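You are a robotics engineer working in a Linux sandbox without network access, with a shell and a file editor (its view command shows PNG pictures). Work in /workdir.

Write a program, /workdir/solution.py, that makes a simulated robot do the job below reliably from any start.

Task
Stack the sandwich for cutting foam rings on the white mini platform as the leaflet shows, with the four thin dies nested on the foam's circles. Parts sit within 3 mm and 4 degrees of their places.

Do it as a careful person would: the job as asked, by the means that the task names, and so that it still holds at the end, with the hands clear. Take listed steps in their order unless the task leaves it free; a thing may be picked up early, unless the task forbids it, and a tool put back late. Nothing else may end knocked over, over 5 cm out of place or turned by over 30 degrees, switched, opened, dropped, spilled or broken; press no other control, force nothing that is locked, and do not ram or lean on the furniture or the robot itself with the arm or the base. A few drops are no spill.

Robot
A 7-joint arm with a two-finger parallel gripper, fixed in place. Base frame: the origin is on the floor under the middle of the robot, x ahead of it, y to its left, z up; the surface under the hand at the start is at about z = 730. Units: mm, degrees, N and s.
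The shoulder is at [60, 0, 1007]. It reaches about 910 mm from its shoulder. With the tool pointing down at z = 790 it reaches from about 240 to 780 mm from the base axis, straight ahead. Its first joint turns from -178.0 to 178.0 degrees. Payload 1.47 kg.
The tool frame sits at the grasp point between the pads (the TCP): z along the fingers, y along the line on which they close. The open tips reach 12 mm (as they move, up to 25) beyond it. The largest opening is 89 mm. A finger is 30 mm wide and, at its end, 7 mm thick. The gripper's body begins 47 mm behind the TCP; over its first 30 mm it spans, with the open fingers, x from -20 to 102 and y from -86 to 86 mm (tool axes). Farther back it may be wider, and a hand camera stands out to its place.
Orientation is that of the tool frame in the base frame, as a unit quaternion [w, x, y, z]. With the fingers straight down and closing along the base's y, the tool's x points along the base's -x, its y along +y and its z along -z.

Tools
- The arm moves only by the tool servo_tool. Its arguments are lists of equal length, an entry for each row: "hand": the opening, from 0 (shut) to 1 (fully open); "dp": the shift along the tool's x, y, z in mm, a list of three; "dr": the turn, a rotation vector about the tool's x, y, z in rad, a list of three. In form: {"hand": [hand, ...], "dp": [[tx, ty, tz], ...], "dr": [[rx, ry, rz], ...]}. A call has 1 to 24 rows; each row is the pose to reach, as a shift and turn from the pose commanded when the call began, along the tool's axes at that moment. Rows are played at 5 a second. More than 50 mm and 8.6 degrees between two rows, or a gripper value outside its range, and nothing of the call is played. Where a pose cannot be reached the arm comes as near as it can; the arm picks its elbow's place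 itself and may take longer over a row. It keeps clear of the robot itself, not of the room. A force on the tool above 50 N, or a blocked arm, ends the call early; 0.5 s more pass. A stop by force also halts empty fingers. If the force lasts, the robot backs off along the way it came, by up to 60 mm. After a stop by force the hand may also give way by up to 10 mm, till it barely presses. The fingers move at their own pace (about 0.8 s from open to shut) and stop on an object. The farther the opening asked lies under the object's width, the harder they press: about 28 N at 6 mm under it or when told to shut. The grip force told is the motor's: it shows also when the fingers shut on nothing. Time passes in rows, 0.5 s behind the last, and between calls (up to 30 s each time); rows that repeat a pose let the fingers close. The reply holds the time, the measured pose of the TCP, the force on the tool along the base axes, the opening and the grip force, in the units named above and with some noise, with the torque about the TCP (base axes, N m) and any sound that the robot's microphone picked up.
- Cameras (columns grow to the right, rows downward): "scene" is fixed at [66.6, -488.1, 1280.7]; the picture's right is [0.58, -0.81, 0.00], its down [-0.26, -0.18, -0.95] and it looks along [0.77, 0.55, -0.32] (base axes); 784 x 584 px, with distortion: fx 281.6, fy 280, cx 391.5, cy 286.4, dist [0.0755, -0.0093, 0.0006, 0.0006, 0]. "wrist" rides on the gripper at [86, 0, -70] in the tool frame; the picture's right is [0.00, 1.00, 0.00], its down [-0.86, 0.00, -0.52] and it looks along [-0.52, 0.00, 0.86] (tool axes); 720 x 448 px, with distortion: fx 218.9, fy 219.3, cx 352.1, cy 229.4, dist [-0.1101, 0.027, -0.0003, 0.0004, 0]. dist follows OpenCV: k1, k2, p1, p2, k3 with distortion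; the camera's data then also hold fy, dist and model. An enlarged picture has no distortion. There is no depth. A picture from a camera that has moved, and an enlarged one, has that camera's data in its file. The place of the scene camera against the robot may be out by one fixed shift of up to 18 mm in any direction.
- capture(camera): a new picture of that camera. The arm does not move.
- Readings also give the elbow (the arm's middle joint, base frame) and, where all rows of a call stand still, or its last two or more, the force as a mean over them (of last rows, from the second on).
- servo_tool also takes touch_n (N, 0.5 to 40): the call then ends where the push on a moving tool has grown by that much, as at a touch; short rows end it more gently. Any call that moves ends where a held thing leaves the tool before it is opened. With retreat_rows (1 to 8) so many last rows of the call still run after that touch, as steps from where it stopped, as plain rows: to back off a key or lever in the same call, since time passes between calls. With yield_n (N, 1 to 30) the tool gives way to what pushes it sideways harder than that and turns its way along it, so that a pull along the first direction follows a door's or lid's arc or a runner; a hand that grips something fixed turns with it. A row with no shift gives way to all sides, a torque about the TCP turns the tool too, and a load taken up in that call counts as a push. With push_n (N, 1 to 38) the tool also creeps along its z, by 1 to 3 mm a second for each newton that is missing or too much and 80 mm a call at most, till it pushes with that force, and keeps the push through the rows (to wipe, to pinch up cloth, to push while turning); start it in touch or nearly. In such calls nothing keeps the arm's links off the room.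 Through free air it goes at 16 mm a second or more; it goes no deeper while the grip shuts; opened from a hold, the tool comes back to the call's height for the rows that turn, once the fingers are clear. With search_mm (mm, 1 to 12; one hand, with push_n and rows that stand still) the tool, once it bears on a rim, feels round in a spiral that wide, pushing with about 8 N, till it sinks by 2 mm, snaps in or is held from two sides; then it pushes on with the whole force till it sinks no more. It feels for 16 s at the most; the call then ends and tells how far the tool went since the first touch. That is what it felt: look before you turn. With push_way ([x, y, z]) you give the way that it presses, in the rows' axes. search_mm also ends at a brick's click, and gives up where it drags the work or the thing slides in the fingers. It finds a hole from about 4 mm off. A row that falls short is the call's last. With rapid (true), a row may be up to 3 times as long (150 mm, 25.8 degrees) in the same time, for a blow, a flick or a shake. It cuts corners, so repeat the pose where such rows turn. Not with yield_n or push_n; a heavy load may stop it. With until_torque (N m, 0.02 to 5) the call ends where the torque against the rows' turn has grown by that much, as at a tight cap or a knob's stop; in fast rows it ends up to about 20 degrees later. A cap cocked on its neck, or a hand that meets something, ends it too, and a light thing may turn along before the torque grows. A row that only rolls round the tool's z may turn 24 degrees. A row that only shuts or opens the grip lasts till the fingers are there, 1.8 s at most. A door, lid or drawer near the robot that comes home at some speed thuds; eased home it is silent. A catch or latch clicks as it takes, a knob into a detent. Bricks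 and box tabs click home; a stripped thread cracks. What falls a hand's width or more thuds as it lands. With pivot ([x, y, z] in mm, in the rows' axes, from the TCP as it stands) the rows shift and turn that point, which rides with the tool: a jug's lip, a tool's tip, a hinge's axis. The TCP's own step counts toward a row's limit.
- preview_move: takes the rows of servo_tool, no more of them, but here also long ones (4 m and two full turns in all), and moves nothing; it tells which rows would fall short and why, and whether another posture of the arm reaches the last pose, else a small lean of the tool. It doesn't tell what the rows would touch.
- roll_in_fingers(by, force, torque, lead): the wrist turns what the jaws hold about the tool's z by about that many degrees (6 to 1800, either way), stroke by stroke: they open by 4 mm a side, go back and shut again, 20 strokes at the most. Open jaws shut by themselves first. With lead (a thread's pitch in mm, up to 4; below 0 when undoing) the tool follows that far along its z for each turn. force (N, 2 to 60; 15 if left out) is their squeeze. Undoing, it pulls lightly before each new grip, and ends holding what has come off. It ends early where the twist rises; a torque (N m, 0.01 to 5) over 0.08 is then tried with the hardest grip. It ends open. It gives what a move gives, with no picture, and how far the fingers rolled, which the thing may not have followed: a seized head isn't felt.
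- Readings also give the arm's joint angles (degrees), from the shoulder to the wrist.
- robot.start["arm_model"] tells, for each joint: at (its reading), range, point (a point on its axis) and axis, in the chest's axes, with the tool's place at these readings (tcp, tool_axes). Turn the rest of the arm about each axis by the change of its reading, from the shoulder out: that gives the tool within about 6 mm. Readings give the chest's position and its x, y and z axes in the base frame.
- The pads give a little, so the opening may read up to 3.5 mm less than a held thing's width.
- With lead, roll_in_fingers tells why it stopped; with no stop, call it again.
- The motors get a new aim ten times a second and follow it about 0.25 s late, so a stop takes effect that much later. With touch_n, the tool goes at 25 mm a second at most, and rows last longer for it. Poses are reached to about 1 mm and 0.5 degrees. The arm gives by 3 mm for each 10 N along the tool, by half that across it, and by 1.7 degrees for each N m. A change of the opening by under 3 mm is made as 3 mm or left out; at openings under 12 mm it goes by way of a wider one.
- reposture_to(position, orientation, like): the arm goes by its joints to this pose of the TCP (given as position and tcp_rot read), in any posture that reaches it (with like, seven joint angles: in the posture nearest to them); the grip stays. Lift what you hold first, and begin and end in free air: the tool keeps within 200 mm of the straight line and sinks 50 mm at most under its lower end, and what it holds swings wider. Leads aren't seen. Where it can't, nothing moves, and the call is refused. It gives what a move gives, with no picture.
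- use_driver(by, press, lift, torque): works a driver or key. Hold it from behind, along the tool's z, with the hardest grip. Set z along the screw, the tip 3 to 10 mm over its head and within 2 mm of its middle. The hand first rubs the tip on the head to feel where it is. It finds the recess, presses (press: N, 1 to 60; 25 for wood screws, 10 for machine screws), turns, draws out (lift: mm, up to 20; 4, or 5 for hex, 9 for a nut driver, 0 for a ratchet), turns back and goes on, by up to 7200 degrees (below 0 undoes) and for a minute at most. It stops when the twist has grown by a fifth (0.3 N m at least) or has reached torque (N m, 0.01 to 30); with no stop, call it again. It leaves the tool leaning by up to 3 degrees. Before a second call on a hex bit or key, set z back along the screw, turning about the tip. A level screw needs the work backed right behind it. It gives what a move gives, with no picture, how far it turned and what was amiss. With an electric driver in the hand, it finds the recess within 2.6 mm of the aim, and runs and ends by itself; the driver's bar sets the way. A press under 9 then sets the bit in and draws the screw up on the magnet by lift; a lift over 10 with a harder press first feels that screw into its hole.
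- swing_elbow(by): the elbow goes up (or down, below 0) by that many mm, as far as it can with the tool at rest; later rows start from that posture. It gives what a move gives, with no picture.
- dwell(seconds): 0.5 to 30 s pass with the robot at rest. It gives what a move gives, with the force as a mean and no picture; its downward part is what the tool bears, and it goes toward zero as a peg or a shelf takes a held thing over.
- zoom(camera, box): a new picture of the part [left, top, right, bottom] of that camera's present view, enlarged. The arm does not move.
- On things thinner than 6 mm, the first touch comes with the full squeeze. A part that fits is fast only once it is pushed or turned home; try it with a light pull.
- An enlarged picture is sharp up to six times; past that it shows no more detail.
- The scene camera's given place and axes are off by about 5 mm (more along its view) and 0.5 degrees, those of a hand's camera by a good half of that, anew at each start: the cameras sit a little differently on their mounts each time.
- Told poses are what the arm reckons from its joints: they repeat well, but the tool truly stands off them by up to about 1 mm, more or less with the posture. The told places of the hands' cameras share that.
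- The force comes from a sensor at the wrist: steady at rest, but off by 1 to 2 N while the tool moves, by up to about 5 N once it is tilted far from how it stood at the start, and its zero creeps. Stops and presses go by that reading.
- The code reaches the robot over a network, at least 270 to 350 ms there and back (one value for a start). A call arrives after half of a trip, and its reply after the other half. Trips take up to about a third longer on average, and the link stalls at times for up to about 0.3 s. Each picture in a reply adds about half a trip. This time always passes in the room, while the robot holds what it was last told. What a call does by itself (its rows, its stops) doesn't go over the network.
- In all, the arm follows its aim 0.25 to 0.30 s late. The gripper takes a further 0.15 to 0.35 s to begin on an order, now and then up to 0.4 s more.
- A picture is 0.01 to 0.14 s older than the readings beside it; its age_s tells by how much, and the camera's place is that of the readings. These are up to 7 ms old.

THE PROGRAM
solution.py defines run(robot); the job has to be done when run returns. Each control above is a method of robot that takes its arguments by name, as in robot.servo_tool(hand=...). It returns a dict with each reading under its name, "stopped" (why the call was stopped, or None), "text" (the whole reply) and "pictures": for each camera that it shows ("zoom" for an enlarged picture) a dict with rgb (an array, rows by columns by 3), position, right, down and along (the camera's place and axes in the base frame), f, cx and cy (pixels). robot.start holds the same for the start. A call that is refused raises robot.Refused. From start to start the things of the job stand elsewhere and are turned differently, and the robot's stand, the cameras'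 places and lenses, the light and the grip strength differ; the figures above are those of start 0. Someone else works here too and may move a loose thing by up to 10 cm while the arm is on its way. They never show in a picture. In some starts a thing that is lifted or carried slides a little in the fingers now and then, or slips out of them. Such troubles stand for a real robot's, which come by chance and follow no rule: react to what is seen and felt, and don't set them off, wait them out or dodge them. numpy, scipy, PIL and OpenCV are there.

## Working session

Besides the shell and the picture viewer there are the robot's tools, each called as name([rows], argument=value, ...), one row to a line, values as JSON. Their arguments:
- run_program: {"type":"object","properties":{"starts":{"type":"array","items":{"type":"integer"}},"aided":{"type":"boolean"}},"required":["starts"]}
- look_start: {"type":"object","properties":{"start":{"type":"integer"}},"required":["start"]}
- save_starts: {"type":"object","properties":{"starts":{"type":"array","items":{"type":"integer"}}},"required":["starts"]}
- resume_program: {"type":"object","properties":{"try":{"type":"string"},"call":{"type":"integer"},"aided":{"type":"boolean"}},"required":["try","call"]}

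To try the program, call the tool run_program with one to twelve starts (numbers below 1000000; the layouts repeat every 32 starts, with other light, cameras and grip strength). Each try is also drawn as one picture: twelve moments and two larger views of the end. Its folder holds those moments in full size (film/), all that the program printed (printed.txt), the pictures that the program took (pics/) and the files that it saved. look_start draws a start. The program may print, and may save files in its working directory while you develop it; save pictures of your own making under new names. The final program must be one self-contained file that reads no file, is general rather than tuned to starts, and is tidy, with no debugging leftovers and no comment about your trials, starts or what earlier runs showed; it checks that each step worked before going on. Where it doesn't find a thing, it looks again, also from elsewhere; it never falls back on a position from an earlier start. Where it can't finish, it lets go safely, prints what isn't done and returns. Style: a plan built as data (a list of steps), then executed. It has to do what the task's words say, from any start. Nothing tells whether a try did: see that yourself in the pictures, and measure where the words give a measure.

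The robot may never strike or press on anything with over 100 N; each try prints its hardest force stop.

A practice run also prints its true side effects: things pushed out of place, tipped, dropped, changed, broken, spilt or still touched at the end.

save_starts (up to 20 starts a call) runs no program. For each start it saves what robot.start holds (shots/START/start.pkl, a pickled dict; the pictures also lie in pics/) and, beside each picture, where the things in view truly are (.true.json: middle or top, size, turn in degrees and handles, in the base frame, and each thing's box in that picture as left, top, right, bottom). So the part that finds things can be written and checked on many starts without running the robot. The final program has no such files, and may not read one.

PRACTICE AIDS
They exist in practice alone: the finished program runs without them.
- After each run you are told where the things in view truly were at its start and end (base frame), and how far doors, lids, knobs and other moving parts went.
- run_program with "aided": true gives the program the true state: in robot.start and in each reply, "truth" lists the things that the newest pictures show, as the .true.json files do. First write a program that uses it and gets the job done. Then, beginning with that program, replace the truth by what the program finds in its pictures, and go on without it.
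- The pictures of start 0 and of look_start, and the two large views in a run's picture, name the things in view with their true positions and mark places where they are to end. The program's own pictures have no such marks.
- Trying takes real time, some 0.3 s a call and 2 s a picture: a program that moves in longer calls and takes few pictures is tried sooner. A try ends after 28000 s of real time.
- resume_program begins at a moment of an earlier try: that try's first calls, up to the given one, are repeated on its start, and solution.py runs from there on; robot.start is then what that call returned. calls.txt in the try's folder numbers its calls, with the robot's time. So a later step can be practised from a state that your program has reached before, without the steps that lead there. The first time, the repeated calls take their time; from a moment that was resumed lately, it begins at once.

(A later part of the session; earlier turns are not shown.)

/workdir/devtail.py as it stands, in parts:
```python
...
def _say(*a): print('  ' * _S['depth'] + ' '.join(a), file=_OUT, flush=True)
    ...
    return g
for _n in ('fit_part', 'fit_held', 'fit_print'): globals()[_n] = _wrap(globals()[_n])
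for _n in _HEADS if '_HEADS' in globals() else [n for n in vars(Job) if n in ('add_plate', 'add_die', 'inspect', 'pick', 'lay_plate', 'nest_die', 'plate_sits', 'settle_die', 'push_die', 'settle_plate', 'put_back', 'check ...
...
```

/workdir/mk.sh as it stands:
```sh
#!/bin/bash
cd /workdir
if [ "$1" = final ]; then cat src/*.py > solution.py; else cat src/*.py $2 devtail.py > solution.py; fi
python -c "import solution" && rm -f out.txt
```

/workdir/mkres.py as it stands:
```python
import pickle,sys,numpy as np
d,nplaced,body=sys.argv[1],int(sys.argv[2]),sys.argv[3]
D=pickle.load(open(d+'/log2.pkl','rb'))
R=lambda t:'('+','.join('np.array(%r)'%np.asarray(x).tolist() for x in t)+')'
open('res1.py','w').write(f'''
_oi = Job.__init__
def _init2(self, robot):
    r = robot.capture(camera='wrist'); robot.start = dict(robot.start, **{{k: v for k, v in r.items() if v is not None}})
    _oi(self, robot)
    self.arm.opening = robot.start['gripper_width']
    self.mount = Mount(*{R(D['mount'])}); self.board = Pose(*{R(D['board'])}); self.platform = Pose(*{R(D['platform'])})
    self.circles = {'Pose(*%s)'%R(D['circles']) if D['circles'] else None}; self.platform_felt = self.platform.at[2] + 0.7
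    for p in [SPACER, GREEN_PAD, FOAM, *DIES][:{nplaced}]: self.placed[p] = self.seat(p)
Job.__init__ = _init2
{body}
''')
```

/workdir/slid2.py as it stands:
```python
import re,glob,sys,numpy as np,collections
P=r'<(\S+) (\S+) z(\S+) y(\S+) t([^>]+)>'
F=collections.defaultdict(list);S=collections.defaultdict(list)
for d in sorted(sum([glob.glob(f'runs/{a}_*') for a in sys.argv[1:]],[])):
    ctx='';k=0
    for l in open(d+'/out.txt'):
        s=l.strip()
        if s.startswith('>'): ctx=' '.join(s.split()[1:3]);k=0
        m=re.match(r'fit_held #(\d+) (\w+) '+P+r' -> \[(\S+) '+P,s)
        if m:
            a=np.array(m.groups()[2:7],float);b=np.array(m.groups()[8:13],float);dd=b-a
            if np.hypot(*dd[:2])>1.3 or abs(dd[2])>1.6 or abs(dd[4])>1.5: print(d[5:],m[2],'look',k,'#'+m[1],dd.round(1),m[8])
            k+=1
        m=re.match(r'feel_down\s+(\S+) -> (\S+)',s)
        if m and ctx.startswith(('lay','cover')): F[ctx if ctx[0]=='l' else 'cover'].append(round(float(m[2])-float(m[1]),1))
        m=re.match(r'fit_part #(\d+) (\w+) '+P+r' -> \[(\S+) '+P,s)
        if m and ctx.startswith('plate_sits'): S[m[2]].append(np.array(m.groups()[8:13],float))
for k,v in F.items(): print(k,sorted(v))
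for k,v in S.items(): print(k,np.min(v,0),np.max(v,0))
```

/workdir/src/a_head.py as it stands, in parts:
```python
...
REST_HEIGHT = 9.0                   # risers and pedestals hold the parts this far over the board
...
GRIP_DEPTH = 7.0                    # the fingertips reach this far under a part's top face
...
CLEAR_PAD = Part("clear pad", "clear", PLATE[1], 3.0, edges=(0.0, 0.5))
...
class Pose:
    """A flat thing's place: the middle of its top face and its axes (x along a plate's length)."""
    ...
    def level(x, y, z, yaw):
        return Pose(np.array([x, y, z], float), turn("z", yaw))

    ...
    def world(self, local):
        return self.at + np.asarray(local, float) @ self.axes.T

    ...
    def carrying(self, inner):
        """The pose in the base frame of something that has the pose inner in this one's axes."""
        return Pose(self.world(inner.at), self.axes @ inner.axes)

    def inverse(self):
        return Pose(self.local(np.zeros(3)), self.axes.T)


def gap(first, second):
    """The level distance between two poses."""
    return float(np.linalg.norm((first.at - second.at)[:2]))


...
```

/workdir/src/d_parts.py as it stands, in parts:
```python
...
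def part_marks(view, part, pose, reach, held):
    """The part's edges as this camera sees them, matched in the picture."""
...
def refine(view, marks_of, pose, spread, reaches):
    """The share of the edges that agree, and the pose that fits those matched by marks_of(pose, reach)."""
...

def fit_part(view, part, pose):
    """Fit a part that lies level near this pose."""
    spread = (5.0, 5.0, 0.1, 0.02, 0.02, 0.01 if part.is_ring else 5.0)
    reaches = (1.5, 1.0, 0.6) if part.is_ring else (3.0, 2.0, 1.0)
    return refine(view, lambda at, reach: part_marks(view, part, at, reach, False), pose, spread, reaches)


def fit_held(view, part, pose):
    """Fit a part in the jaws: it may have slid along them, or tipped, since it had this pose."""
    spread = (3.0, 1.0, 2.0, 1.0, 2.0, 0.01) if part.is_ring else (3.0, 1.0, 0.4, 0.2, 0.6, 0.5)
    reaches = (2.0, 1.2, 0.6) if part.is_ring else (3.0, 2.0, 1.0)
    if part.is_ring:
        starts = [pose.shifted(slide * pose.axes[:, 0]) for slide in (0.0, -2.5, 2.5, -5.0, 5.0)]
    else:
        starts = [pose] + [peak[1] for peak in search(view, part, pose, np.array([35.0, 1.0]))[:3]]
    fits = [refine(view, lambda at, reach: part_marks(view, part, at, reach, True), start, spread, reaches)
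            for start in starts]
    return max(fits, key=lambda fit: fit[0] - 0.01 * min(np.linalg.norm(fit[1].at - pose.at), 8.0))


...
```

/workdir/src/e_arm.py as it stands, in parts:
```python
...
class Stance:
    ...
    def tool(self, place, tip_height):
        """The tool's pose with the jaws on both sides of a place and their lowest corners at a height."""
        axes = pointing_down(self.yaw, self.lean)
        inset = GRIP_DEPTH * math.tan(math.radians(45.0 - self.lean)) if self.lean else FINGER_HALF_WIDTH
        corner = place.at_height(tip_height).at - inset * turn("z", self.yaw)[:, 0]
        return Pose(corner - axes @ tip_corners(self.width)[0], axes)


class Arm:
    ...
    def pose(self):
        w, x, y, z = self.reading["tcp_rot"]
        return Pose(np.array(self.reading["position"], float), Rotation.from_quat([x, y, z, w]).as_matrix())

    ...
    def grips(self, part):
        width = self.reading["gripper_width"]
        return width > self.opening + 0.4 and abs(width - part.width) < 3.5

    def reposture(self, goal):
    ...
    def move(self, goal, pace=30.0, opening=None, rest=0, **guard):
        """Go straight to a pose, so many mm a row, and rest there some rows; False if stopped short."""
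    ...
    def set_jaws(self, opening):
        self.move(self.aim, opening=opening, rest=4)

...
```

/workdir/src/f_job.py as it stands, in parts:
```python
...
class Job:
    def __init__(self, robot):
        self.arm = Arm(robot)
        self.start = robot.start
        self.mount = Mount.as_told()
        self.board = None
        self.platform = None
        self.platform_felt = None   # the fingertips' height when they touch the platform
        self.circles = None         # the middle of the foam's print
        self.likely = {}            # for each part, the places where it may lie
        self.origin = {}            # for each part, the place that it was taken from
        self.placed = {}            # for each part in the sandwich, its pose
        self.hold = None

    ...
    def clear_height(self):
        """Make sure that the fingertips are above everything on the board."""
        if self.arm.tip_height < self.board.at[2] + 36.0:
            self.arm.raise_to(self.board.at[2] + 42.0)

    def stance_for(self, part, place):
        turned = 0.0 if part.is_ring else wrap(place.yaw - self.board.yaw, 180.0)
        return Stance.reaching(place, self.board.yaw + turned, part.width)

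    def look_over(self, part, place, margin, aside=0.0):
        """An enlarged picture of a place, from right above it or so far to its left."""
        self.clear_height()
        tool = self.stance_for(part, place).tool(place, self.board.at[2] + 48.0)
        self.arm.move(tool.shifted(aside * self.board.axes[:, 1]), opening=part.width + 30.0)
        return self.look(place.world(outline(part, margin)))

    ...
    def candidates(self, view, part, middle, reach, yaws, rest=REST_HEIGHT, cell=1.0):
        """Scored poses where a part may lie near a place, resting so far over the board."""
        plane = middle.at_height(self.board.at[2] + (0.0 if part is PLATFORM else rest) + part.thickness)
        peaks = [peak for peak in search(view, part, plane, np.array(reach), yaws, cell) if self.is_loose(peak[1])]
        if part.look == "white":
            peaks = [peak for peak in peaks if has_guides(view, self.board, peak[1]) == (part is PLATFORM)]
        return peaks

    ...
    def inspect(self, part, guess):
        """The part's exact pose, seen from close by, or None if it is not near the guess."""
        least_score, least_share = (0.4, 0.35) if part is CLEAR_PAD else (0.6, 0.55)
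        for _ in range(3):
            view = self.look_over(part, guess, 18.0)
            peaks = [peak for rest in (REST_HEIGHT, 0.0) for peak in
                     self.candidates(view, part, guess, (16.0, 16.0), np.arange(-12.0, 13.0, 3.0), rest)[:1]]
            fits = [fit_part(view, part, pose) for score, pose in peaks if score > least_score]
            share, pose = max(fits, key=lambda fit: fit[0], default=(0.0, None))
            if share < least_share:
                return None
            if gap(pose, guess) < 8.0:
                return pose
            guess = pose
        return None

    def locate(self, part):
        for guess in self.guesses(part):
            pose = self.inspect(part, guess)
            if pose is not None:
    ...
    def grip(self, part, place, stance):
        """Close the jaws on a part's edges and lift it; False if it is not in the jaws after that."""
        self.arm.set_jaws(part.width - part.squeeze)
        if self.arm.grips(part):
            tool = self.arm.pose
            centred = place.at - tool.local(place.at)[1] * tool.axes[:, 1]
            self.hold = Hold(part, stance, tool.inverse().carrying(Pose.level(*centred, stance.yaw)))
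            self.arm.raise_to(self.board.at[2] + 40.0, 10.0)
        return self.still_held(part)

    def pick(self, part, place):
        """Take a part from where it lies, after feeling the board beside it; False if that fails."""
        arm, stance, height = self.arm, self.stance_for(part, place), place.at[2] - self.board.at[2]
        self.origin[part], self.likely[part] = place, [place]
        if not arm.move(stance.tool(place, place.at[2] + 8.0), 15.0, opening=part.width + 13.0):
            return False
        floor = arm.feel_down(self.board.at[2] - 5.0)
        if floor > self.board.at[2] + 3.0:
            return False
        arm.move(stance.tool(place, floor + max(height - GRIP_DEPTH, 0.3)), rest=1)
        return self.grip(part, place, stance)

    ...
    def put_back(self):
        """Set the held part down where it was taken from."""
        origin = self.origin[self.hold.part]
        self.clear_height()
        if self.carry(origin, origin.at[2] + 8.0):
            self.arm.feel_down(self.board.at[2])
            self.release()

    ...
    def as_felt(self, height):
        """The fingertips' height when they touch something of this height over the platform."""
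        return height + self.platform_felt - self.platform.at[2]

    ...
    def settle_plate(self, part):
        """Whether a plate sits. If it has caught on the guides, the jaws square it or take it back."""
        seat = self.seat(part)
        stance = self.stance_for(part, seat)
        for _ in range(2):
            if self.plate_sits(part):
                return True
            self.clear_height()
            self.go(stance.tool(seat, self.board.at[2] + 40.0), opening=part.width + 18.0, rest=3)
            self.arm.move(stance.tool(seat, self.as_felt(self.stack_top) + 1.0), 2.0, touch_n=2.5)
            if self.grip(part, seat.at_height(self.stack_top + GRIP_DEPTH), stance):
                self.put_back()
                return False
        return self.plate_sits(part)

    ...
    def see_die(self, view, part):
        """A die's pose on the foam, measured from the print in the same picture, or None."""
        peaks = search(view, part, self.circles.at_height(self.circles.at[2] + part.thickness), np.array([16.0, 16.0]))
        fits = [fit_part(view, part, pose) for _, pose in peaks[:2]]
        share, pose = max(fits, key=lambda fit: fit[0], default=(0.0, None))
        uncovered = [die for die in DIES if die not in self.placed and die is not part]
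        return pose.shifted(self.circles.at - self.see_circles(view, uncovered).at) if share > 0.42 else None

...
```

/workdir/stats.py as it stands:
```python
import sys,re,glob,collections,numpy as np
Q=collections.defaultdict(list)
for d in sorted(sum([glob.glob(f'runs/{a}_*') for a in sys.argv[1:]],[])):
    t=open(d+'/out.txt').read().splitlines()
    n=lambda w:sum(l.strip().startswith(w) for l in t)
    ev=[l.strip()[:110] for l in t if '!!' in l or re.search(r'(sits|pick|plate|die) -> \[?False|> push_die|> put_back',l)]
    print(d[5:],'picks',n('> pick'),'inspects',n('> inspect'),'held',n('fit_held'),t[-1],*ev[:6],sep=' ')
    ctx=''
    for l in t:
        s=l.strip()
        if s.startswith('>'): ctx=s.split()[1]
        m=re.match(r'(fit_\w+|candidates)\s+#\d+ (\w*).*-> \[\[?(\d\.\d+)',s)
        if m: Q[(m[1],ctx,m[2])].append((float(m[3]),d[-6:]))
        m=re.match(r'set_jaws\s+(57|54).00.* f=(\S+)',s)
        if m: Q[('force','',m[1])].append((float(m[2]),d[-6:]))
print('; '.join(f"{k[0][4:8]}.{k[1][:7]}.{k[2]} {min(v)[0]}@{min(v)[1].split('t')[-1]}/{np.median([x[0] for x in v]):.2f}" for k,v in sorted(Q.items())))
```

run_program(starts=[76,77,78,79,80,81,82,83,84,85,86,87])

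```text
start 76: the program ran to its end; ended at 336 s after 183 calls; force stops 0; side effects: none; picture: runs/022_start76/film.png
truly, at the start (base frame, mm): black card spacer middle [542.0, -270.0, 756.0], turned -90.0 degrees; green mini pad middle [542.0, 80.0, 757.0], turned -90.0 degrees; marked foam strip middle [542.0, -370.0, 757.0], turned -90.0 degrees; tiny copper circle die middle [580.0, -460.0, 757.0], turned -90.0 degrees; small copper circle die middle [505.0, 170.0, 757.0], turned -90.0 degrees; medium copper circle die middle [505.0, -460.0, 757.0], turned -90.0 degrees; large copper circle die middle [580.0, 170.0, 757.0], turned -90.0 degrees; clear mini pad middle [542.0, -20.0, 757.0], turned -90.0 degrees; white mini platform middle [542.0, -145.0, 752.0], turned -90.0 degrees; thin die board middle [570.0, -145.0, 750.0], turned -90.0 degrees
truly, at the end (base frame, mm): black card spacer middle [542.0, -144.0, 757.0], turned -90.0 degrees; green mini pad middle [542.0, -145.0, 759.0], turned -90.0 degrees; marked foam strip middle [542.0, -145.0, 762.0], turned -90.0 degrees; tiny copper circle die middle [542.0, -145.0, 763.0], turned -90.0 degrees; small copper circle die middle [542.0, -145.0, 763.0], turned -90.0 degrees; medium copper circle die middle [542.0, -145.0, 763.0], turned -90.0 degrees; large copper circle die middle [542.0, -145.0, 763.0], turned -90.0 degrees; clear mini pad middle [543.0, -145.0, 765.0], turned -90.0 degrees; white mini platform middle [543.0, -145.0, 752.0], turned -90.0 degrees; thin die board middle [570.0, -145.0, 750.0], turned -90.0 degrees; die sandwich leaflet middle [810.0, -69.0, 863.0], turned -91.0 degrees
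The sandwich is stacked.

start 77: the program ran to its end; ended at 367 s after 185 calls; force stops 0; side effects: none; picture: runs/022_start77/film.png
truly, at the start (base frame, mm): black card spacer middle [645.0, 263.0, 756.0], turned -45.0 degrees; green mini pad middle [397.0, 511.0, 757.0], turned -45.0 degrees; marked foam strip middle [716.0, 192.0, 757.0], turned -45.0 degrees; small copper circle die middle [308.0, 548.0, 757.0], turned -45.0 degrees; medium copper circle die middle [753.0, 103.0, 757.0], turned -45.0 degrees; large copper circle die middle [361.0, 601.0, 757.0], turned -45.0 degrees; clear mini pad middle [468.0, 440.0, 757.0], turned -45.0 degrees
truly, at the end (base frame, mm): green mini pad middle [557.0, 352.0, 759.0], turned -45.0 degrees; marked foam strip middle [557.0, 352.0, 762.0], turned -45.0 degrees; tiny copper circle die middle [557.0, 352.0, 763.0], turned -45.0 degrees; small copper circle die middle [556.0, 352.0, 763.0], turned -45.0 degrees; medium copper circle die middle [556.0, 352.0, 763.0], turned -45.0 degrees; large copper circle die middle [556.0, 352.0, 763.0], turned -45.0 degrees; clear mini pad middle [557.0, 352.0, 765.0], turned -45.0 degrees; white mini platform middle [557.0, 352.0, 752.0], turned -45.0 degrees; thin die board middle [576.0, 371.0, 750.0], turned -45.0 degrees; die sandwich leaflet middle [749.0, 564.0, 863.0], turned -41.0 degrees
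The sandwich is stacked.

start 78: the program ran to its end; ended at 345 s after 188 calls; force stops 0; side effects: none; picture: runs/022_start78/film.png
truly, at the start (base frame, mm): black card spacer middle [592.0, -270.0, 756.0], turned -90.0 degrees; green mini pad middle [592.0, 80.0, 757.0], turned -90.0 degrees; marked foam strip middle [592.0, -370.0, 757.0], turned -90.0 degrees; small copper circle die middle [555.0, 170.0, 757.0], turned -90.0 degrees; medium copper circle die middle [555.0, -460.0, 757.0], turned -90.0 degrees; large copper circle die middle [630.0, 170.0, 757.0], turned -90.0 degrees; clear mini pad middle [592.0, -20.0, 757.0], turned -90.0 degrees
truly, at the end (base frame, mm): green mini pad middle [593.0, -145.0, 759.0], turned -90.0 degrees; marked foam strip middle [592.0, -145.0, 762.0], turned -90.0 degrees; tiny copper circle die middle [592.0, -145.0, 763.0], turned -90.0 degrees; small copper circle die middle [592.0, -146.0, 763.0], turned -90.0 degrees; medium copper circle die middle [592.0, -146.0, 763.0], turned -90.0 degrees; large copper circle die middle [592.0, -146.0, 763.0], turned -90.0 degrees; clear mini pad middle [593.0, -145.0, 765.0], turned -90.0 degrees; white mini platform middle [592.0, -145.0, 752.0], turned -90.0 degrees; thin die board middle [620.0, -145.0, 750.0], turned -90.0 degrees; die sandwich leaflet middle [878.0, -184.0, 863.0], turned -90.0 degrees
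The sandwich is stacked.

start 79: the program ran to its end; ended at 319 s after 179 calls; force stops 0; side effects: none; picture: runs/022_start79/film.png
truly, at the start (base frame, mm): black card spacer middle [592.0, -220.0, 756.0], turned -90.0 degrees; green mini pad middle [592.0, 130.0, 757.0], turned -90.0 degrees; marked foam strip middle [592.0, -320.0, 757.0], turned -90.0 degrees; tiny copper circle die middle [630.0, -410.0, 757.0], turned -90.0 degrees; small copper circle die middle [555.0, 220.0, 757.0], turned -90.0 degrees; medium copper circle die middle [555.0, -410.0, 757.0], turned -90.0 degrees; large copper circle die middle [630.0, 220.0, 757.0], turned -90.0 degrees; clear mini pad middle [592.0, 30.0, 757.0], turned -90.0 degrees; yellow t-shirt middle [635.0, 416.0, 758.0], its own corners (two of the hem, then the upper outer ends) [[698.0, 398.0, 732.0], [669.0, 485.0, 732.0], [639.0, 512.0, 731.0], [679.0, 334.0, 731.0]], the middle of its top edge [535.0, 437.0, 732.0], 21% lying open
truly, at the end (base frame, mm): black card spacer middle [593.0, -95.0, 757.0], turned -90.0 degrees; green mini pad middle [592.0, -94.0, 759.0], turned -90.0 degrees; marked foam strip middle [592.0, -94.0, 762.0], turned -90.0 degrees; tiny copper circle die middle [592.0, -94.0, 763.0], turned -90.0 degrees; small copper circle die middle [592.0, -95.0, 763.0], turned -90.0 degrees; medium copper circle die middle [592.0, -94.0, 763.0], turned -90.0 degrees; large copper circle die middle [592.0, -95.0, 763.0], turned -90.0 degrees; clear mini pad middle [592.0, -95.0, 765.0], turned -90.0 degrees; white mini platform middle [592.0, -95.0, 752.0], turned -90.0 degrees; thin die board middle [620.0, -95.0, 750.0], turned -90.0 degrees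; die sandwich leaflet middle [885.0, -90.0, 863.0], turned -92.0 degrees
The sandwich is stacked.

start 80: the program ran to its end; ended at 322 s after 177 calls; force stops 0; side effects: none; picture: runs/022_start80/film.png
truly, at the start (base frame, mm): black card spacer middle [592.0, -220.0, 756.0], turned -90.0 degrees; green mini pad middle [592.0, 130.0, 757.0], turned -90.0 degrees; marked foam strip middle [592.0, -320.0, 757.0], turned -90.0 degrees; tiny copper circle die middle [630.0, -410.0, 757.0], turned -90.0 degrees; small copper circle die middle [555.0, 220.0, 757.0], turned -90.0 degrees; medium copper circle die middle [555.0, -410.0, 757.0], turned -90.0 degrees; large copper circle die middle [630.0, 220.0, 757.0], turned -90.0 degrees; clear mini pad middle [592.0, 30.0, 757.0], turned -90.0 degrees; white mini platform middle [592.0, -95.0, 752.0], turned -90.0 degrees; thin die board middle [620.0, -95.0, 750.0], turned -90.0 degrees; yellow t-shirt middle [635.0, 416.0, 758.0], its own corners (two of the hem, then the upper outer ends) [[698.0, 398.0, 732.0], [669.0, 485.0, 732.0], [639.0, 512.0, 731.0], [679.0, 334.0, 731.0]], the middle of its top edge [535.0, 437.0, 732.0], 21% lying open
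truly, at the end (base frame, mm): green mini pad middle [592.0, -95.0, 759.0], turned -90.0 degrees; marked foam strip middle [592.0, -95.0, 762.0], turned -90.0 degrees; tiny copper circle die middle [593.0, -95.0, 763.0], turned -90.0 degrees; small copper circle die middle [593.0, -94.0, 763.0], turned -90.0 degrees; medium copper circle die middle [592.0, -95.0, 763.0], turned -90.0 degrees; large copper circle die middle [592.0, -95.0, 763.0], turned -90.0 degrees; clear mini pad middle [592.0, -95.0, 765.0], turned -90.0 degrees; white mini platform middle [592.0, -95.0, 752.0], turned -90.0 degrees; thin die board middle [620.0, -95.0, 750.0], turned -90.0 degrees; die sandwich leaflet middle [891.0, -39.0, 863.0], turned -84.0 degrees
The sandwich is stacked.

start 81: the program ran to its end; ended at 332 s after 183 calls; force stops 0; side effects: none; picture: runs/022_start81/film.png
truly, at the start (base frame, mm): black card spacer middle [574.0, 334.0, 756.0], turned -45.0 degrees; green mini pad middle [327.0, 581.0, 757.0], turned -45.0 degrees; marked foam strip middle [645.0, 263.0, 757.0], turned -45.0 degrees; small copper circle die middle [237.0, 619.0, 757.0], turned -45.0 degrees; medium copper circle die middle [682.0, 173.0, 757.0], turned -45.0 degrees; large copper circle die middle [290.0, 672.0, 757.0], turned -45.0 degrees; clear mini pad middle [397.0, 511.0, 757.0], turned -45.0 degrees
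truly, at the end (base frame, mm): green mini pad middle [486.0, 422.0, 759.0], turned -45.0 degrees; marked foam strip middle [486.0, 423.0, 762.0], turned -45.0 degrees; tiny copper circle die middle [485.0, 423.0, 763.0], turned -45.0 degrees; small copper circle die middle [485.0, 422.0, 763.0], turned -45.0 degrees; medium copper circle die middle [485.0, 422.0, 763.0], turned -45.0 degrees; large copper circle die middle [485.0, 422.0, 763.0], turned -45.0 degrees; clear mini pad middle [486.0, 423.0, 765.0], turned -45.0 degrees; white mini platform middle [486.0, 422.0, 752.0], turned -45.0 degrees; thin die board middle [506.0, 442.0, 750.0], turned -45.0 degrees; die sandwich leaflet middle [743.0, 575.0, 863.0], turned -49.0 degrees
The sandwich is stacked.

start 82: the program ran to its end; ended at 339 s after 189 calls; force stops 0; side effects: none; picture: runs/022_start82/film.png
truly, at the start (base frame, mm): black card spacer middle [592.0, -170.0, 756.0], turned -90.0 degrees; green mini pad middle [592.0, 180.0, 757.0], turned -90.0 degrees; marked foam strip middle [592.0, -270.0, 757.0], turned -90.0 degrees; small copper circle die middle [555.0, 270.0, 757.0], turned -90.0 degrees; medium copper circle die middle [555.0, -360.0, 757.0], turned -90.0 degrees; large copper circle die middle [630.0, 270.0, 757.0], turned -90.0 degrees; clear mini pad middle [592.0, 80.0, 757.0], turned -90.0 degrees; white mini platform middle [592.0, -45.0, 752.0], turned -90.0 degrees; thin die board middle [620.0, -45.0, 750.0], turned -90.0 degrees
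truly, at the end (base frame, mm): black card spacer middle [593.0, -44.0, 757.0], turned -90.0 degrees; green mini pad middle [592.0, -45.0, 759.0], turned -90.0 degrees; marked foam strip middle [592.0, -45.0, 762.0], turned -90.0 degrees; tiny copper circle die middle [592.0, -44.0, 763.0], turned -90.0 degrees; small copper circle die middle [592.0, -45.0, 763.0], turned -90.0 degrees; medium copper circle die middle [592.0, -45.0, 763.0], turned -90.0 degrees; large copper circle die middle [592.0, -45.0, 763.0], turned -90.0 degrees; clear mini pad middle [592.0, -45.0, 765.0], turned -90.0 degrees; white mini platform middle [592.0, -45.0, 752.0], turned -90.0 degrees; thin die board middle [620.0, -45.0, 750.0], turned -90.0 degrees; die sandwich leaflet middle [904.0, -47.0, 863.0], turned -86.0 degrees
The sandwich is stacked.

start 83: the program ran to its end; ended at 346 s after 187 calls; force stops 0; side effects: none; picture: runs/022_start83/film.png
truly, at the start (base frame, mm): black card spacer middle [610.0, 298.0, 756.0], turned -45.0 degrees; green mini pad middle [362.0, 546.0, 757.0], turned -45.0 degrees; marked foam strip middle [680.0, 228.0, 757.0], turned -45.0 degrees; small copper circle die middle [272.0, 583.0, 757.0], turned -45.0 degrees; medium copper circle die middle [718.0, 138.0, 757.0], turned -45.0 degrees; large copper circle die middle [325.0, 636.0, 757.0], turned -45.0 degrees; clear mini pad middle [433.0, 475.0, 757.0], turned -45.0 degrees; white mini platform middle [521.0, 387.0, 752.0], turned -45.0 degrees; thin die board middle [541.0, 407.0, 750.0], turned -45.0 degrees
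truly, at the end (base frame, mm): marked foam strip middle [521.0, 387.0, 762.0], turned -45.0 degrees; tiny copper circle die middle [521.0, 386.0, 763.0], turned -46.0 degrees; small copper circle die middle [521.0, 386.0, 763.0], turned -45.0 degrees; medium copper circle die middle [520.0, 386.0, 763.0], turned -45.0 degrees; large copper circle die middle [521.0, 387.0, 763.0], turned -45.0 degrees; clear mini pad middle [521.0, 387.0, 765.0], turned -45.0 degrees; white mini platform middle [521.0, 387.0, 752.0], turned -45.0 degrees; thin die board middle [541.0, 407.0, 750.0], turned -45.0 degrees; die sandwich leaflet middle [692.0, 625.0, 863.0], turned -42.0 degrees
The sandwich is stacked.

start 84: the program ran to its end; ended at 327 s after 182 calls; force stops 0; side effects: none; picture: runs/022_start84/film.png
truly, at the start (base frame, mm): black card spacer middle [592.0, -220.0, 756.0], turned -90.0 degrees; green mini pad middle [592.0, 130.0, 757.0], turned -90.0 degrees; marked foam strip middle [592.0, -320.0, 757.0], turned -90.0 degrees; small copper circle die middle [555.0, 220.0, 757.0], turned -90.0 degrees; medium copper circle die middle [555.0, -410.0, 757.0], turned -90.0 degrees; large copper circle die middle [630.0, 220.0, 757.0], turned -90.0 degrees; clear mini pad middle [592.0, 30.0, 757.0], turned -90.0 degrees
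truly, at the end (base frame, mm): green mini pad middle [592.0, -95.0, 759.0], turned -90.0 degrees; marked foam strip middle [592.0, -95.0, 762.0], turned -90.0 degrees; tiny copper circle die middle [593.0, -95.0, 763.0], turned -90.0 degrees; small copper circle die middle [593.0, -95.0, 763.0], turned -90.0 degrees; medium copper circle die middle [592.0, -94.0, 763.0], turned -90.0 degrees; large copper circle die middle [593.0, -95.0, 763.0], turned -90.0 degrees; clear mini pad middle [592.0, -95.0, 765.0], turned -90.0 degrees; white mini platform middle [592.0, -95.0, 752.0], turned -90.0 degrees; thin die board middle [620.0, -95.0, 750.0], turned -90.0 degrees; die sandwich leaflet middle [860.0, -73.0, 863.0], turned -89.0 degrees
The sandwich is stacked.

start 85: the program ran to its end; ended at 326 s after 179 calls; force stops 0; side effects: none; picture: runs/022_start85/film.png
truly, at the start (base frame, mm): black card spacer middle [610.0, 298.0, 756.0], turned -45.0 degrees; green mini pad middle [362.0, 546.0, 757.0], turned -45.0 degrees; marked foam strip middle [680.0, 228.0, 757.0], turned -45.0 degrees; small copper circle die middle [272.0, 583.0, 757.0], turned -45.0 degrees; medium copper circle die middle [718.0, 138.0, 757.0], turned -45.0 degrees; large copper circle die middle [325.0, 636.0, 757.0], turned -45.0 degrees; clear mini pad middle [433.0, 475.0, 757.0], turned -45.0 degrees; white mini platform middle [521.0, 387.0, 752.0], turned -45.0 degrees; thin die board middle [541.0, 407.0, 750.0], turned -45.0 degrees
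truly, at the end (base frame, mm): green mini pad middle [522.0, 387.0, 759.0], turned -45.0 degrees; marked foam strip middle [521.0, 387.0, 762.0], turned -45.0 degrees; tiny copper circle die middle [521.0, 387.0, 763.0], turned -45.0 degrees; small copper circle die middle [521.0, 387.0, 763.0], turned -45.0 degrees; medium copper circle die middle [521.0, 386.0, 763.0], turned -45.0 degrees; large copper circle die middle [521.0, 386.0, 763.0], turned -45.0 degrees; clear mini pad middle [521.0, 387.0, 765.0], turned -45.0 degrees; white mini platform middle [521.0, 387.0, 752.0], turned -45.0 degrees; thin die board middle [541.0, 407.0, 750.0], turned -45.0 degrees; die sandwich leaflet middle [777.0, 559.0, 863.0], turned -47.0 degrees
The sandwich is stacked.

start 86: the program ran to its end; ended at 336 s after 183 calls; force stops 0; side effects: none; picture: runs/022_start86/film.png
truly, at the start (base frame, mm): black card spacer middle [539.0, 369.0, 756.0], turned -45.0 degrees; green mini pad middle [291.0, 617.0, 757.0], turned -45.0 degrees; marked foam strip middle [610.0, 298.0, 757.0], turned -45.0 degrees; small copper circle die middle [202.0, 654.0, 757.0], turned -45.0 degrees; medium copper circle die middle [647.0, 209.0, 757.0], turned -45.0 degrees; large copper circle die middle [255.0, 707.0, 757.0], turned -45.0 degrees; clear mini pad middle [362.0, 546.0, 757.0], turned -45.0 degrees
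truly, at the end (base frame, mm): green mini pad middle [451.0, 457.0, 759.0], turned -45.0 degrees; marked foam strip middle [451.0, 457.0, 762.0], turned -45.0 degrees; tiny copper circle die middle [451.0, 458.0, 763.0], turned -51.0 degrees; small copper circle die middle [451.0, 457.0, 763.0], turned -45.0 degrees; medium copper circle die middle [451.0, 457.0, 763.0], turned -45.0 degrees; large copper circle die middle [450.0, 457.0, 763.0], turned -45.0 degrees; clear mini pad middle [451.0, 458.0, 765.0], turned -45.0 degrees; white mini platform middle [451.0, 458.0, 752.0], turned -45.0 degrees; thin die board middle [470.0, 477.0, 750.0], turned -45.0 degrees; die sandwich leaflet middle [667.0, 672.0, 863.0], turned -50.0 degrees
The sandwich is stacked.

start 87: the program ran to its end; ended at 343 s after 182 calls; force stops 0; side effects: none; picture: runs/022_start87/film.png
truly, at the start (base frame, mm): black card spacer middle [592.0, -270.0, 756.0], turned -90.0 degrees; green mini pad middle [592.0, 80.0, 757.0], turned -90.0 degrees; marked foam strip middle [592.0, -370.0, 757.0], turned -90.0 degrees; tiny copper circle die middle [630.0, -460.0, 757.0], turned -90.0 degrees; small copper circle die middle [555.0, 170.0, 757.0], turned -90.0 degrees; medium copper circle die middle [555.0, -460.0, 757.0], turned -90.0 degrees; large copper circle die middle [630.0, 170.0, 757.0], turned -90.0 degrees; clear mini pad middle [592.0, -20.0, 757.0], turned -90.0 degrees; yellow t-shirt middle [635.0, 366.0, 758.0], its own corners (two of the hem, then the upper outer ends) [[698.0, 348.0, 732.0], [669.0, 435.0, 732.0], [639.0, 462.0, 731.0], [679.0, 284.0, 731.0]], the middle of its top edge [535.0, 387.0, 732.0], 21% lying open
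truly, at the end (base frame, mm): green mini pad middle [593.0, -145.0, 759.0], turned -90.0 degrees; marked foam strip middle [592.0, -145.0, 762.0], turned -90.0 degrees; tiny copper circle die middle [592.0, -145.0, 763.0], turned -90.0 degrees; small copper circle die middle [592.0, -145.0, 763.0], turned -90.0 degrees; medium copper circle die middle [592.0, -145.0, 763.0], turned -90.0 degrees; large copper circle die middle [592.0, -145.0, 763.0], turned -90.0 degrees; clear mini pad middle [593.0, -145.0, 765.0], turned -90.0 degrees; white mini platform middle [592.0, -145.0, 752.0], turned -90.0 degrees; thin die board middle [620.0, -145.0, 750.0], turned -90.0 degrees; die sandwich leaflet middle [884.0, -231.0, 863.0], turned -84.0 degrees
The sandwich is stacked.
```

```bash
cd /workdir; python stats.py 022 | head -12; python slid2.py 022 | grep look
```

```text
022_start76 picks 8 inspects 9 held 22 clock 336.1
022_start77 picks 8 inspects 9 held 24 clock 366.8
022_start78 picks 8 inspects 9 held 25 clock 345.2
022_start79 picks 8 inspects 9 held 20 clock 318.6
022_start80 picks 8 inspects 9 held 20 clock 321.4
022_start81 picks 8 inspects 9 held 23 clock 332.1
022_start82 picks 8 inspects 9 held 25 clock 339.2
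022_start83 picks 8 inspects 9 held 25 clock 345.9
022_start84 picks 8 inspects 9 held 22 clock 326.9
022_start85 picks 8 inspects 9 held 20 clock 325.6
022_start86 picks 8 inspects 9 held 23 clock 336.0
022_start87 picks 8 inspects 9 held 22 clock 342.9
022_start76 large look 0 #149 [ 1.2 -0.5  1.1  0.   0.1] 1.00
022_start78 medium look 1 #139 [-0.6  0.2 -3.   0.  -0.1] 0.88
022_start80 clear look 0 #166 [-0.4  0.2  0.   0.   1.6] 0.96
022_start83 green look 0 #46 [ 0.9 -1.5  0.   0.8  0.1] 0.89
022_start83 medium look 0 #134 [ 0.7 -1.1  0.8  0.   0. ] 1.00
022_start84 large look 0 #148 [ 1.3 -0.3  1.1  0.   0.7] 1.00
022_start86 large look 1 #158 [-0.1  0.1 -2.6  0.   0.3] 0.86
022_start86 clear look 0 #172 [-1.4  0.3  0.1  0.3  1.3] 1.00
```

```bash
cd /workdir; cat > ex.py <<'E'
PLAN = PLAN[:8]
def _peek(name):
    f = getattr(Arm, name)
    def g(self, *a, **k):
        r = f(self, *a, **k)
        j = _S['job']
        if j.circles is not None:
            _say('TINY', name, str(_TR['tiny']['yaw']), str(_TR['tiny']['centre']), f"tool yaw {self.pose.yaw:.1f} w {self.reading['gripper_width']} lean {math.degrees(math.acos(-self.pose.axes[2,2])):.0f}", str(np.round(self.pose.at,1).tolist()))
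        return r
    setattr(Arm, name, g)
_peek('picture'); _peek('move')
E
./mk.sh dev ex.py
```

```text
(no output)
```

run_program(starts=[86,55], aided=true)

```text
start 86: the program ran to its end; ended at 194 s after 102 calls; force stops 0; side effects: none; picture: runs/023_start86/film.png
truly, at the start (base frame, mm): black card spacer middle [539.0, 369.0, 756.0], turned -45.0 degrees; green mini pad middle [291.0, 617.0, 757.0], turned -45.0 degrees; marked foam strip middle [610.0, 298.0, 757.0], turned -45.0 degrees; small copper circle die middle [202.0, 654.0, 757.0], turned -45.0 degrees; medium copper circle die middle [647.0, 209.0, 757.0], turned -45.0 degrees; large copper circle die middle [255.0, 707.0, 757.0], turned -45.0 degrees; clear mini pad middle [362.0, 546.0, 757.0], turned -45.0 degrees
truly, at the end (base frame, mm): green mini pad middle [451.0, 458.0, 759.0], turned -45.0 degrees; marked foam strip middle [450.0, 458.0, 762.0], turned -45.0 degrees; tiny copper circle die middle [451.0, 457.0, 764.0], turned -39.0 degrees; small copper circle die middle [202.0, 654.0, 757.0], turned -45.0 degrees; medium copper circle die middle [647.0, 209.0, 757.0], turned -45.0 degrees; large copper circle die middle [255.0, 707.0, 757.0], turned -45.0 degrees; clear mini pad middle [362.0, 546.0, 757.0], turned -45.0 degrees; white mini platform middle [450.0, 458.0, 752.0], turned -45.0 degrees; thin die board middle [470.0, 477.0, 750.0], turned -45.0 degrees; die sandwich leaflet middle [667.0, 672.0, 863.0], turned -50.0 degrees
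The sandwich is stacked.

start 55: the program ran to its end; ended at 199 s after 101 calls; force stops 0; side effects: none; picture: runs/023_start55/film.png
truly, at the start (base frame, mm): black card spacer middle [592.0, -270.0, 756.0], turned -90.0 degrees; green mini pad middle [592.0, 80.0, 757.0], turned -90.0 degrees; marked foam strip middle [592.0, -370.0, 757.0], turned -90.0 degrees; small copper circle die middle [555.0, 170.0, 757.0], turned -90.0 degrees; medium copper circle die middle [555.0, -460.0, 757.0], turned -90.0 degrees; large copper circle die middle [630.0, 170.0, 757.0], turned -90.0 degrees; clear mini pad middle [592.0, -20.0, 757.0], turned -90.0 degrees; white mini platform middle [592.0, -145.0, 752.0], turned -90.0 degrees; thin die board middle [620.0, -145.0, 750.0], turned -90.0 degrees
truly, at the end (base frame, mm): green mini pad middle [592.0, -145.0, 759.0], turned -90.0 degrees; marked foam strip middle [592.0, -145.0, 762.0], turned -90.0 degrees; tiny copper circle die middle [591.0, -145.0, 764.0], turned -90.0 degrees; small copper circle die middle [555.0, 170.0, 757.0], turned -90.0 degrees; medium copper circle die middle [555.0, -460.0, 757.0], turned -90.0 degrees; large copper circle die middle [630.0, 170.0, 757.0], turned -90.0 degrees; clear mini pad middle [592.0, -20.0, 757.0], turned -90.0 degrees; white mini platform middle [592.0, -145.0, 752.0], turned -90.0 degrees; thin die board middle [620.0, -145.0, 750.0], turned -90.0 degrees; die sandwich leaflet middle [884.0, -230.0, 863.0], turned -84.0 degrees
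The sandwich is stacked.
```

```bash
cd /workdir; for s in 86 55; do sed -n '/> add_die/,$p' runs/023_start$s/out.txt | grep -E "TINY pic|set_jaws|feel|fit_held" | sed 's/^ *//' | cut -c1-130; echo; done
```

```text
TINY picture -45.0 [700.0, 262.0, 757.0] tool yaw 44.8 w 49.2 lean 0 [699.2, 261.0, 818.7]
feel_down  742.24 -> 747.45
set_jaws  17.00 -> None w=18.8 f=17.9 tip=750.2 t=170.0
TINY picture -45.0 [700.0, 262.0, 793.0] tool yaw 44.8 w 18.8 lean 0 [699.8, 261.7, 811.8]
fit_held #88 tiny <37.2 -314.9 z794.0 y-0.0 t0.1> -> [1.00 <37.5 -314.9 z794.1 y-0.0 t0.2>] TRUE<38.1 -314.9 z794.0 y0.0 t0.0>t0
feel_down  760.24 -> 763.39
TINY picture -41.0 [450.0, 458.0, 771.0] tool yaw 44.8 w 18.8 lean 0 [449.7, 458.3, 789.2]
fit_held #93 tiny <-0.5 0.9 z771.5 y-0.0 t0.2> -> [1.00 <-1.0 0.8 z771.8 y-0.0 t0.5>] TRUE<-0.2 0.5 z772.0 y4.0 t0.0>t0
TINY picture -41.0 [450.0, 457.0, 772.0] tool yaw 44.8 w 18.8 lean 0 [450.3, 457.5, 789.1]
fit_held #95 tiny <-1.2 -0.2 z771.7 y-0.0 t0.5> -> [1.00 <-1.3 0.1 z771.9 y-0.0 t0.6>] TRUE<-0.9 -0.2 z772.0 y4.0 t0.0>t0
TINY picture -41.0 [450.0, 457.0, 772.0] tool yaw 44.8 w 18.8 lean 0 [450.3, 457.7, 789.3]
fit_held #97 tiny <-1.2 0.2 z772.1 y-0.0 t0.6> -> [1.00 <-1.3 0.2 z772.0 y-0.0 t0.4>] TRUE<-0.9 -0.2 z772.0 y4.0 t0.0>t0
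set_jaws  29.00 -> None w=29.2 f=0.2 tip=764.8 t=188.3
TINY picture -39.0 [451.0, 457.0, 764.0] tool yaw 45.0 w 82.0 lean 0 [449.7, 456.1, 817.5]

TINY picture -90.0 [630.0, -460.0, 757.0] tool yaw 0.2 w 48.2 lean 10 [637.3, -459.8, 824.1]
feel_down  743.15 -> 747.46
set_jaws  17.00 -> None w=18.7 f=17.8 tip=749.9 t=178.0
TINY picture -90.0 [630.0, -459.0, 795.0] tool yaw 0.2 w 18.7 lean 10 [635.9, -458.8, 816.2]
fit_held #91 tiny <36.4 -314.7 z797.2 y-0.1 t0.1> -> [1.00 <36.5 -315.1 z797.1 y-0.1 t0.7>] TRUE<36.3 -314.9 z795.0 y-0.4 t0.0>t0
feel_down  761.15 -> 763.34
TINY picture -90.0 [591.0, -145.0, 772.0] tool yaw 0.3 w 18.7 lean 10 [597.0, -144.0, 792.3]
fit_held #96 tiny <-0.4 -0.1 z773.2 y0.0 t0.6> -> [1.00 <-0.3 0.2 z774.1 y0.0 t0.8>] TRUE<-0.8 -0.6 z772.0 y-0.4 t0.0>t0
set_jaws  29.00 -> None w=28.8 f=0.0 tip=765.4 t=192.7
TINY picture -90.0 [591.0, -145.0, 764.0] tool yaw 0.2 w 82.1 lean 0 [591.7, -144.1, 818.7]
```

```bash
cd /workdir; cp -r src src_v2; python - <<'E'
def sub(f,a,b):
    s=open(f).read(); assert s.count(a)==1,(f,a,s.count(a)); open(f,'w').write(s.replace(a,b))
sub('src/d_parts.py','''def fit_held(view''','''def fit_askew(view, part, pose):
    """Fit a plate that may lie tilted near this pose, as after a fall."""
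    return refine(view, lambda at, reach: part_marks(view, part, at, reach, False), pose,
                  (5.0, 5.0, 6.0, 15.0, 5.0, 5.0), (8.0, 5.0, 3.0, 2.0, 1.0))


def fit_held(view''')
f='src/f_job.py'
sub(f,'''        least_score, least_share = (0.4, 0.35) if part is CLEAR_PAD else (0.6, 0.55)
        for _ in range(3):
            view = self.look_over(part, guess, 18.0)
            peaks = [peak for rest in (REST_HEIGHT, 0.0) for peak in
                     self.candidates(view, part, guess, (16.0, 16.0), np.arange(-12.0, 13.0, 3.0), rest)[:1]]
            fits = [fit_part(view, part, pose) for score, pose in peaks if score > least_score]
            share, pose = max(fits, key=lambda fit: fit[0], default=(0.0, None))
            if share < least_share:
                return None
            if gap(pose, guess) < 8.0:
                return pose
            guess = pose
        return None
''','''        for _ in range(3):
            view = self.look_over(part, guess, 18.0)
            peaks = [peak for rest in (REST_HEIGHT, 0.0) for peak in
                     self.candidates(view, part, guess, (16.0, 16.0), np.arange(-12.0, 13.0, 3.0), rest)[:1]]
            rough = [pose for score, pose in peaks if score > 0.4]
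            share, pose = best_fit(fit_part(view, part, start) for start in rough)
            if not part.is_ring and share < 0.8:
                askew = best_fit(fit_askew(view, part, start) for start in rough)
                share, pose = askew if askew[0] > share + 0.2 else (share, pose)
            if share < (0.35 if part is CLEAR_PAD else 0.6):
                return None
            if gap(pose, guess) < 8.0:
                return pose
            guess = Pose.level(*pose.at, pose.yaw)
        return None
''')
sub(f,'''        fits = [fit_part(view, part, pose) for _, pose in peaks[:2]]
        share, pose = max(fits, key=lambda fit: fit[0], default=(0.0, None))
''','''        share, pose = best_fit(fit_part(view, part, start) for _, start in peaks[:2])
''')
sub('src/d_parts.py','''def fit_part(view''','''def best_fit(fits):
    return max(fits, key=lambda fit: fit[0], default=(0.0, None))


def fit_part(view''')
sub(f,'''        self.arm.set_jaws(part.width - part.squeeze)
''','''        self.arm.set_jaws(part.width * np.linalg.norm(place.axes[:2, 1]) - part.squeeze)
''')
sub(f,"tool.inverse().carrying(Pose.level(*centred, stance.yaw))","tool.inverse().carrying(Pose(centred, place.axes))")
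sub(f,'''        arm, stance, height = self.arm, self.stance_for(part, place), place.at[2] - self.board.at[2]
        self.origin[part], self.likely[part] = place, [place]
        if not arm.move(stance.tool(place, place.at[2] + 8.0), 15.0, opening=part.width + 13.0):
            return False
''','''        arm, stance = self.arm, self.stance_for(part, place)
        low, high = np.sort(place.world([[0.0, -part.width / 2, 0.0], [0.0, part.width / 2, 0.0]])[:, 2])
        self.likely[part] = [Pose.level(*place.at, place.yaw)]
        self.origin.setdefault(part, place)
        if not arm.move(stance.tool(place, high + 8.0), 15.0, opening=part.width + 13.0):
            return False
''')
sub(f,"floor + max(height - GRIP_DEPTH, 0.3)","floor + max(low - self.board.at[2] - GRIP_DEPTH, 0.2)")
sub(f,'''        origin = self.origin[self.hold.part]
        self.clear_height()
''','''        origin = self.origin[self.hold.part]
        self.likely[self.hold.part] = [origin]
        self.clear_height()
''')
sub(f,"# for each part, the place that it was taken from","# for each part, the place that it was first taken from")
sub(f,"self.as_felt(self.stack_top) + 1.0","self.as_felt(self.stack_top) + 0.5")
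sub('src/e_arm.py','''        width = self.reading["gripper_width"]
        return width > self.opening + 0.4 and abs(width - part.width) < 3.5
''','''        return self.opening + 0.4 < self.reading["gripper_width"] < part.width + 3.5
''')
sub('devtail.py',"('fit_part', 'fit_held', 'fit_print')","('fit_part', 'fit_held', 'fit_print', 'fit_askew')")
E
python mkres.py runs/019_start1 2 "PLAN=[('foam',Job.add_plate,FOAM)]"; ./mk.sh dev res1.py
```

```text
(no output)
```

resume_program(try="019_start1", call=152, aided=true)

```text
start 1: the program ran to its end; ended at 381 s after 38 calls; force stops 0; side effects: none; picture: runs/024_start1/film.png
truly, at the start (base frame, mm): black card spacer middle [542.0, -220.0, 756.0], turned -90.0 degrees; green mini pad middle [542.0, 130.0, 757.0], turned -90.0 degrees; marked foam strip middle [542.0, -320.0, 757.0], turned -90.0 degrees; tiny copper circle die middle [580.0, -410.0, 757.0], turned -90.0 degrees; small copper circle die middle [505.0, 220.0, 757.0], turned -90.0 degrees; medium copper circle die middle [505.0, -410.0, 757.0], turned -90.0 degrees; large copper circle die middle [580.0, 220.0, 757.0], turned -90.0 degrees; clear mini pad middle [542.0, 30.0, 757.0], turned -90.0 degrees; white mini platform middle [542.0, -95.0, 752.0], turned -90.0 degrees; thin die board middle [570.0, -95.0, 750.0], turned -90.0 degrees
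truly, at the end (base frame, mm): black card spacer middle [542.0, -95.0, 757.0], turned -90.0 degrees; green mini pad middle [542.0, -94.0, 759.0], turned -90.0 degrees; marked foam strip middle [541.0, -183.0, 754.0], turned -90.0 degrees; tiny copper circle die middle [580.0, -410.0, 757.0], turned -90.0 degrees; small copper circle die middle [505.0, 220.0, 757.0], turned -90.0 degrees; medium copper circle die middle [505.0, -410.0, 757.0], turned -90.0 degrees; large copper circle die middle [580.0, 220.0, 757.0], turned -90.0 degrees; clear mini pad middle [542.0, 30.0, 757.0], turned -90.0 degrees; white mini platform middle [542.0, -95.0, 752.0], turned -90.0 degrees; thin die board middle [570.0, -95.0, 750.0], turned -90.0 degrees; die sandwich leaflet middle [841.0, -199.0, 863.0], turned -93.0 degrees
Stopped: the foam strip does not sit between the guides. Not done: foam.
```

```bash
cd /workdir; grep -v candidates runs/024_start1/out.txt | cut -c1-170 | head -40
```

```text
> add_plate  foam
  > inspect  foam <-60.1 -64.5 z748.7 y-5.0 t0.0>
  > inspect  foam <1.4 -94.5 z757.7 y0.0 t0.0>
    fit_part #7 foam <-0.8 -97.3 z757.7 y-3.0 t0.0> -> [0.50 <-1.8 -97.0 z757.6 y-2.8 t0.0>] TRUE<-1.4 -95.8 z756.5 y-1.9 t0.0>t14
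    fit_part #7 foam <-4.8 -97.1 z748.7 y-3.0 t0.0> -> [0.40 <-3.6 -97.5 z748.7 y-3.7 t0.0>] TRUE<-1.4 -95.8 z756.5 y-1.9 t0.0>t14
    fit_askew #7 foam <-0.8 -97.3 z757.7 y-3.0 t0.0> -> [1.00 <-1.8 -95.6 z756.4 y-1.7 t13.9>] TRUE<-1.4 -95.8 z756.5 y-1.9 t0.0>t14
    fit_askew #7 foam <-4.8 -97.1 z748.7 y-3.0 t0.0> -> [1.00 <-1.8 -95.6 z756.4 y-1.7 t13.9>] TRUE<-1.4 -95.8 z756.5 y-1.9 t0.0>t14
  inspect -> <-1.8 -95.6 z756.4 y-1.7 t13.9>
  > pick  foam <-1.8 -95.6 z756.4 y-1.7 t13.9>
    feel_down  741.70 -> 747.22
    set_jaws  52.31 -> None w=51.1 f=3.1 tip=749.2 t=321.8
    set_jaws  71.00 -> None w=71.0 f=0.2 tip=753.3 t=324.7
  pick -> False
  > inspect  foam <-1.8 -95.6 z756.4 y-1.7 t0.0>
    fit_part #15 foam <-0.9 -96.6 z757.7 y-1.7 t0.0> -> [0.46 <-1.6 -96.6 z757.7 y-3.1 t0.0>] TRUE<-0.4 -94.8 z756.5 y-1.9 t0.0>t14
    fit_part #15 foam <-3.8 -95.5 z748.7 y-1.7 t0.0> -> [0.46 <-3.0 -95.8 z748.7 y-1.4 t0.0>] TRUE<-0.4 -94.8 z756.5 y-1.9 t0.0>t14
    fit_askew #15 foam <-0.9 -96.6 z757.7 y-1.7 t0.0> -> [1.00 <-1.6 -95.2 z756.4 y-1.4 t13.8>] TRUE<-0.4 -94.8 z756.5 y-1.9 t0.0>t14
    fit_askew #15 foam <-3.8 -95.5 z748.7 y-1.7 t0.0> -> [1.00 <-1.6 -95.2 z756.3 y-1.4 t13.8>] TRUE<-0.4 -94.8 z756.5 y-1.9 t0.0>t14
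  inspect -> <-1.6 -95.2 z756.4 y-1.4 t13.8>
  > pick  foam <-1.6 -95.2 z756.4 y-1.4 t13.8>
    feel_down  741.70 -> 747.08
    set_jaws  52.32 -> None w=53.2 f=1.5 tip=748.9 t=339.4
    set_jaws  71.00 -> None w=71.0 f=0.0 tip=790.6 t=343.6
  pick -> False
  > inspect  foam <-1.6 -95.2 z756.4 y-1.4 t0.0>
    fit_part #23 foam <-0.6 -93.2 z757.7 y-1.4 t0.0> -> [0.46 <-1.8 -92.5 z757.7 y-1.1 t0.0>] TRUE<-1.4 -92.8 z756.0 y-0.9 t0.0>t13
    fit_part #23 foam <-4.6 -93.1 z748.7 y-1.4 t0.0> -> [0.45 <-3.5 -92.7 z748.7 y-1.0 t0.0>] TRUE<-1.4 -92.8 z756.0 y-0.9 t0.0>t13
    fit_askew #23 foam <-0.6 -93.2 z757.7 y-1.4 t0.0> -> [1.00 <-2.0 -92.1 z755.9 y-1.0 t13.0>] TRUE<-1.4 -92.8 z756.0 y-0.9 t0.0>t13
    fit_askew #23 foam <-4.6 -93.1 z748.7 y-1.4 t0.0> -> [1.00 <-2.0 -92.1 z755.9 y-1.0 t13.0>] TRUE<-1.4 -92.8 z756.0 y-0.9 t0.0>t13
  inspect -> <-2.0 -92.1 z755.9 y-1.0 t13.0>
  > pick  foam <-2.0 -92.1 z755.9 y-1.0 t13.0>
    feel_down  741.70 -> 747.24
    set_jaws  52.51 -> None w=52.8 f=1.6 tip=749.1 t=356.6
    set_jaws  71.00 -> None w=71.0 f=0.0 tip=753.5 t=359.6
  pick -> False
  > inspect  foam <-2.0 -92.1 z755.9 y-1.0 t0.0>
    fit_part #31 foam <0.0 -90.2 z757.7 y-1.0 t0.0> -> [0.50 <-1.3 -89.5 z757.7 y-0.5 t0.0>] TRUE<-1.4 -89.8 z755.5 y0.1 t0.0>t12
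    fit_part #31 foam <-4.0 -90.1 z748.7 y-1.0 t0.0> -> [0.48 <-2.9 -89.9 z748.7 y-0.5 t0.0>] TRUE<-1.4 -89.8 z755.5 y0.1 t0.0>t12
    fit_askew #31 foam <0.0 -90.2 z757.7 y-1.0 t0.0> -> [1.00 <-1.7 -89.3 z755.3 y-0.5 t12.2>] TRUE<-1.4 -89.8 z755.5 y0.1 t0.0>t12
    fit_askew #31 foam <-4.0 -90.1 z748.7 y-1.0 t0.0> -> [1.00 <-1.7 -89.3 z755.3 y-0.5 t12.2>] TRUE<-1.4 -89.8 z755.5 y0.1 t0.0>t12
```

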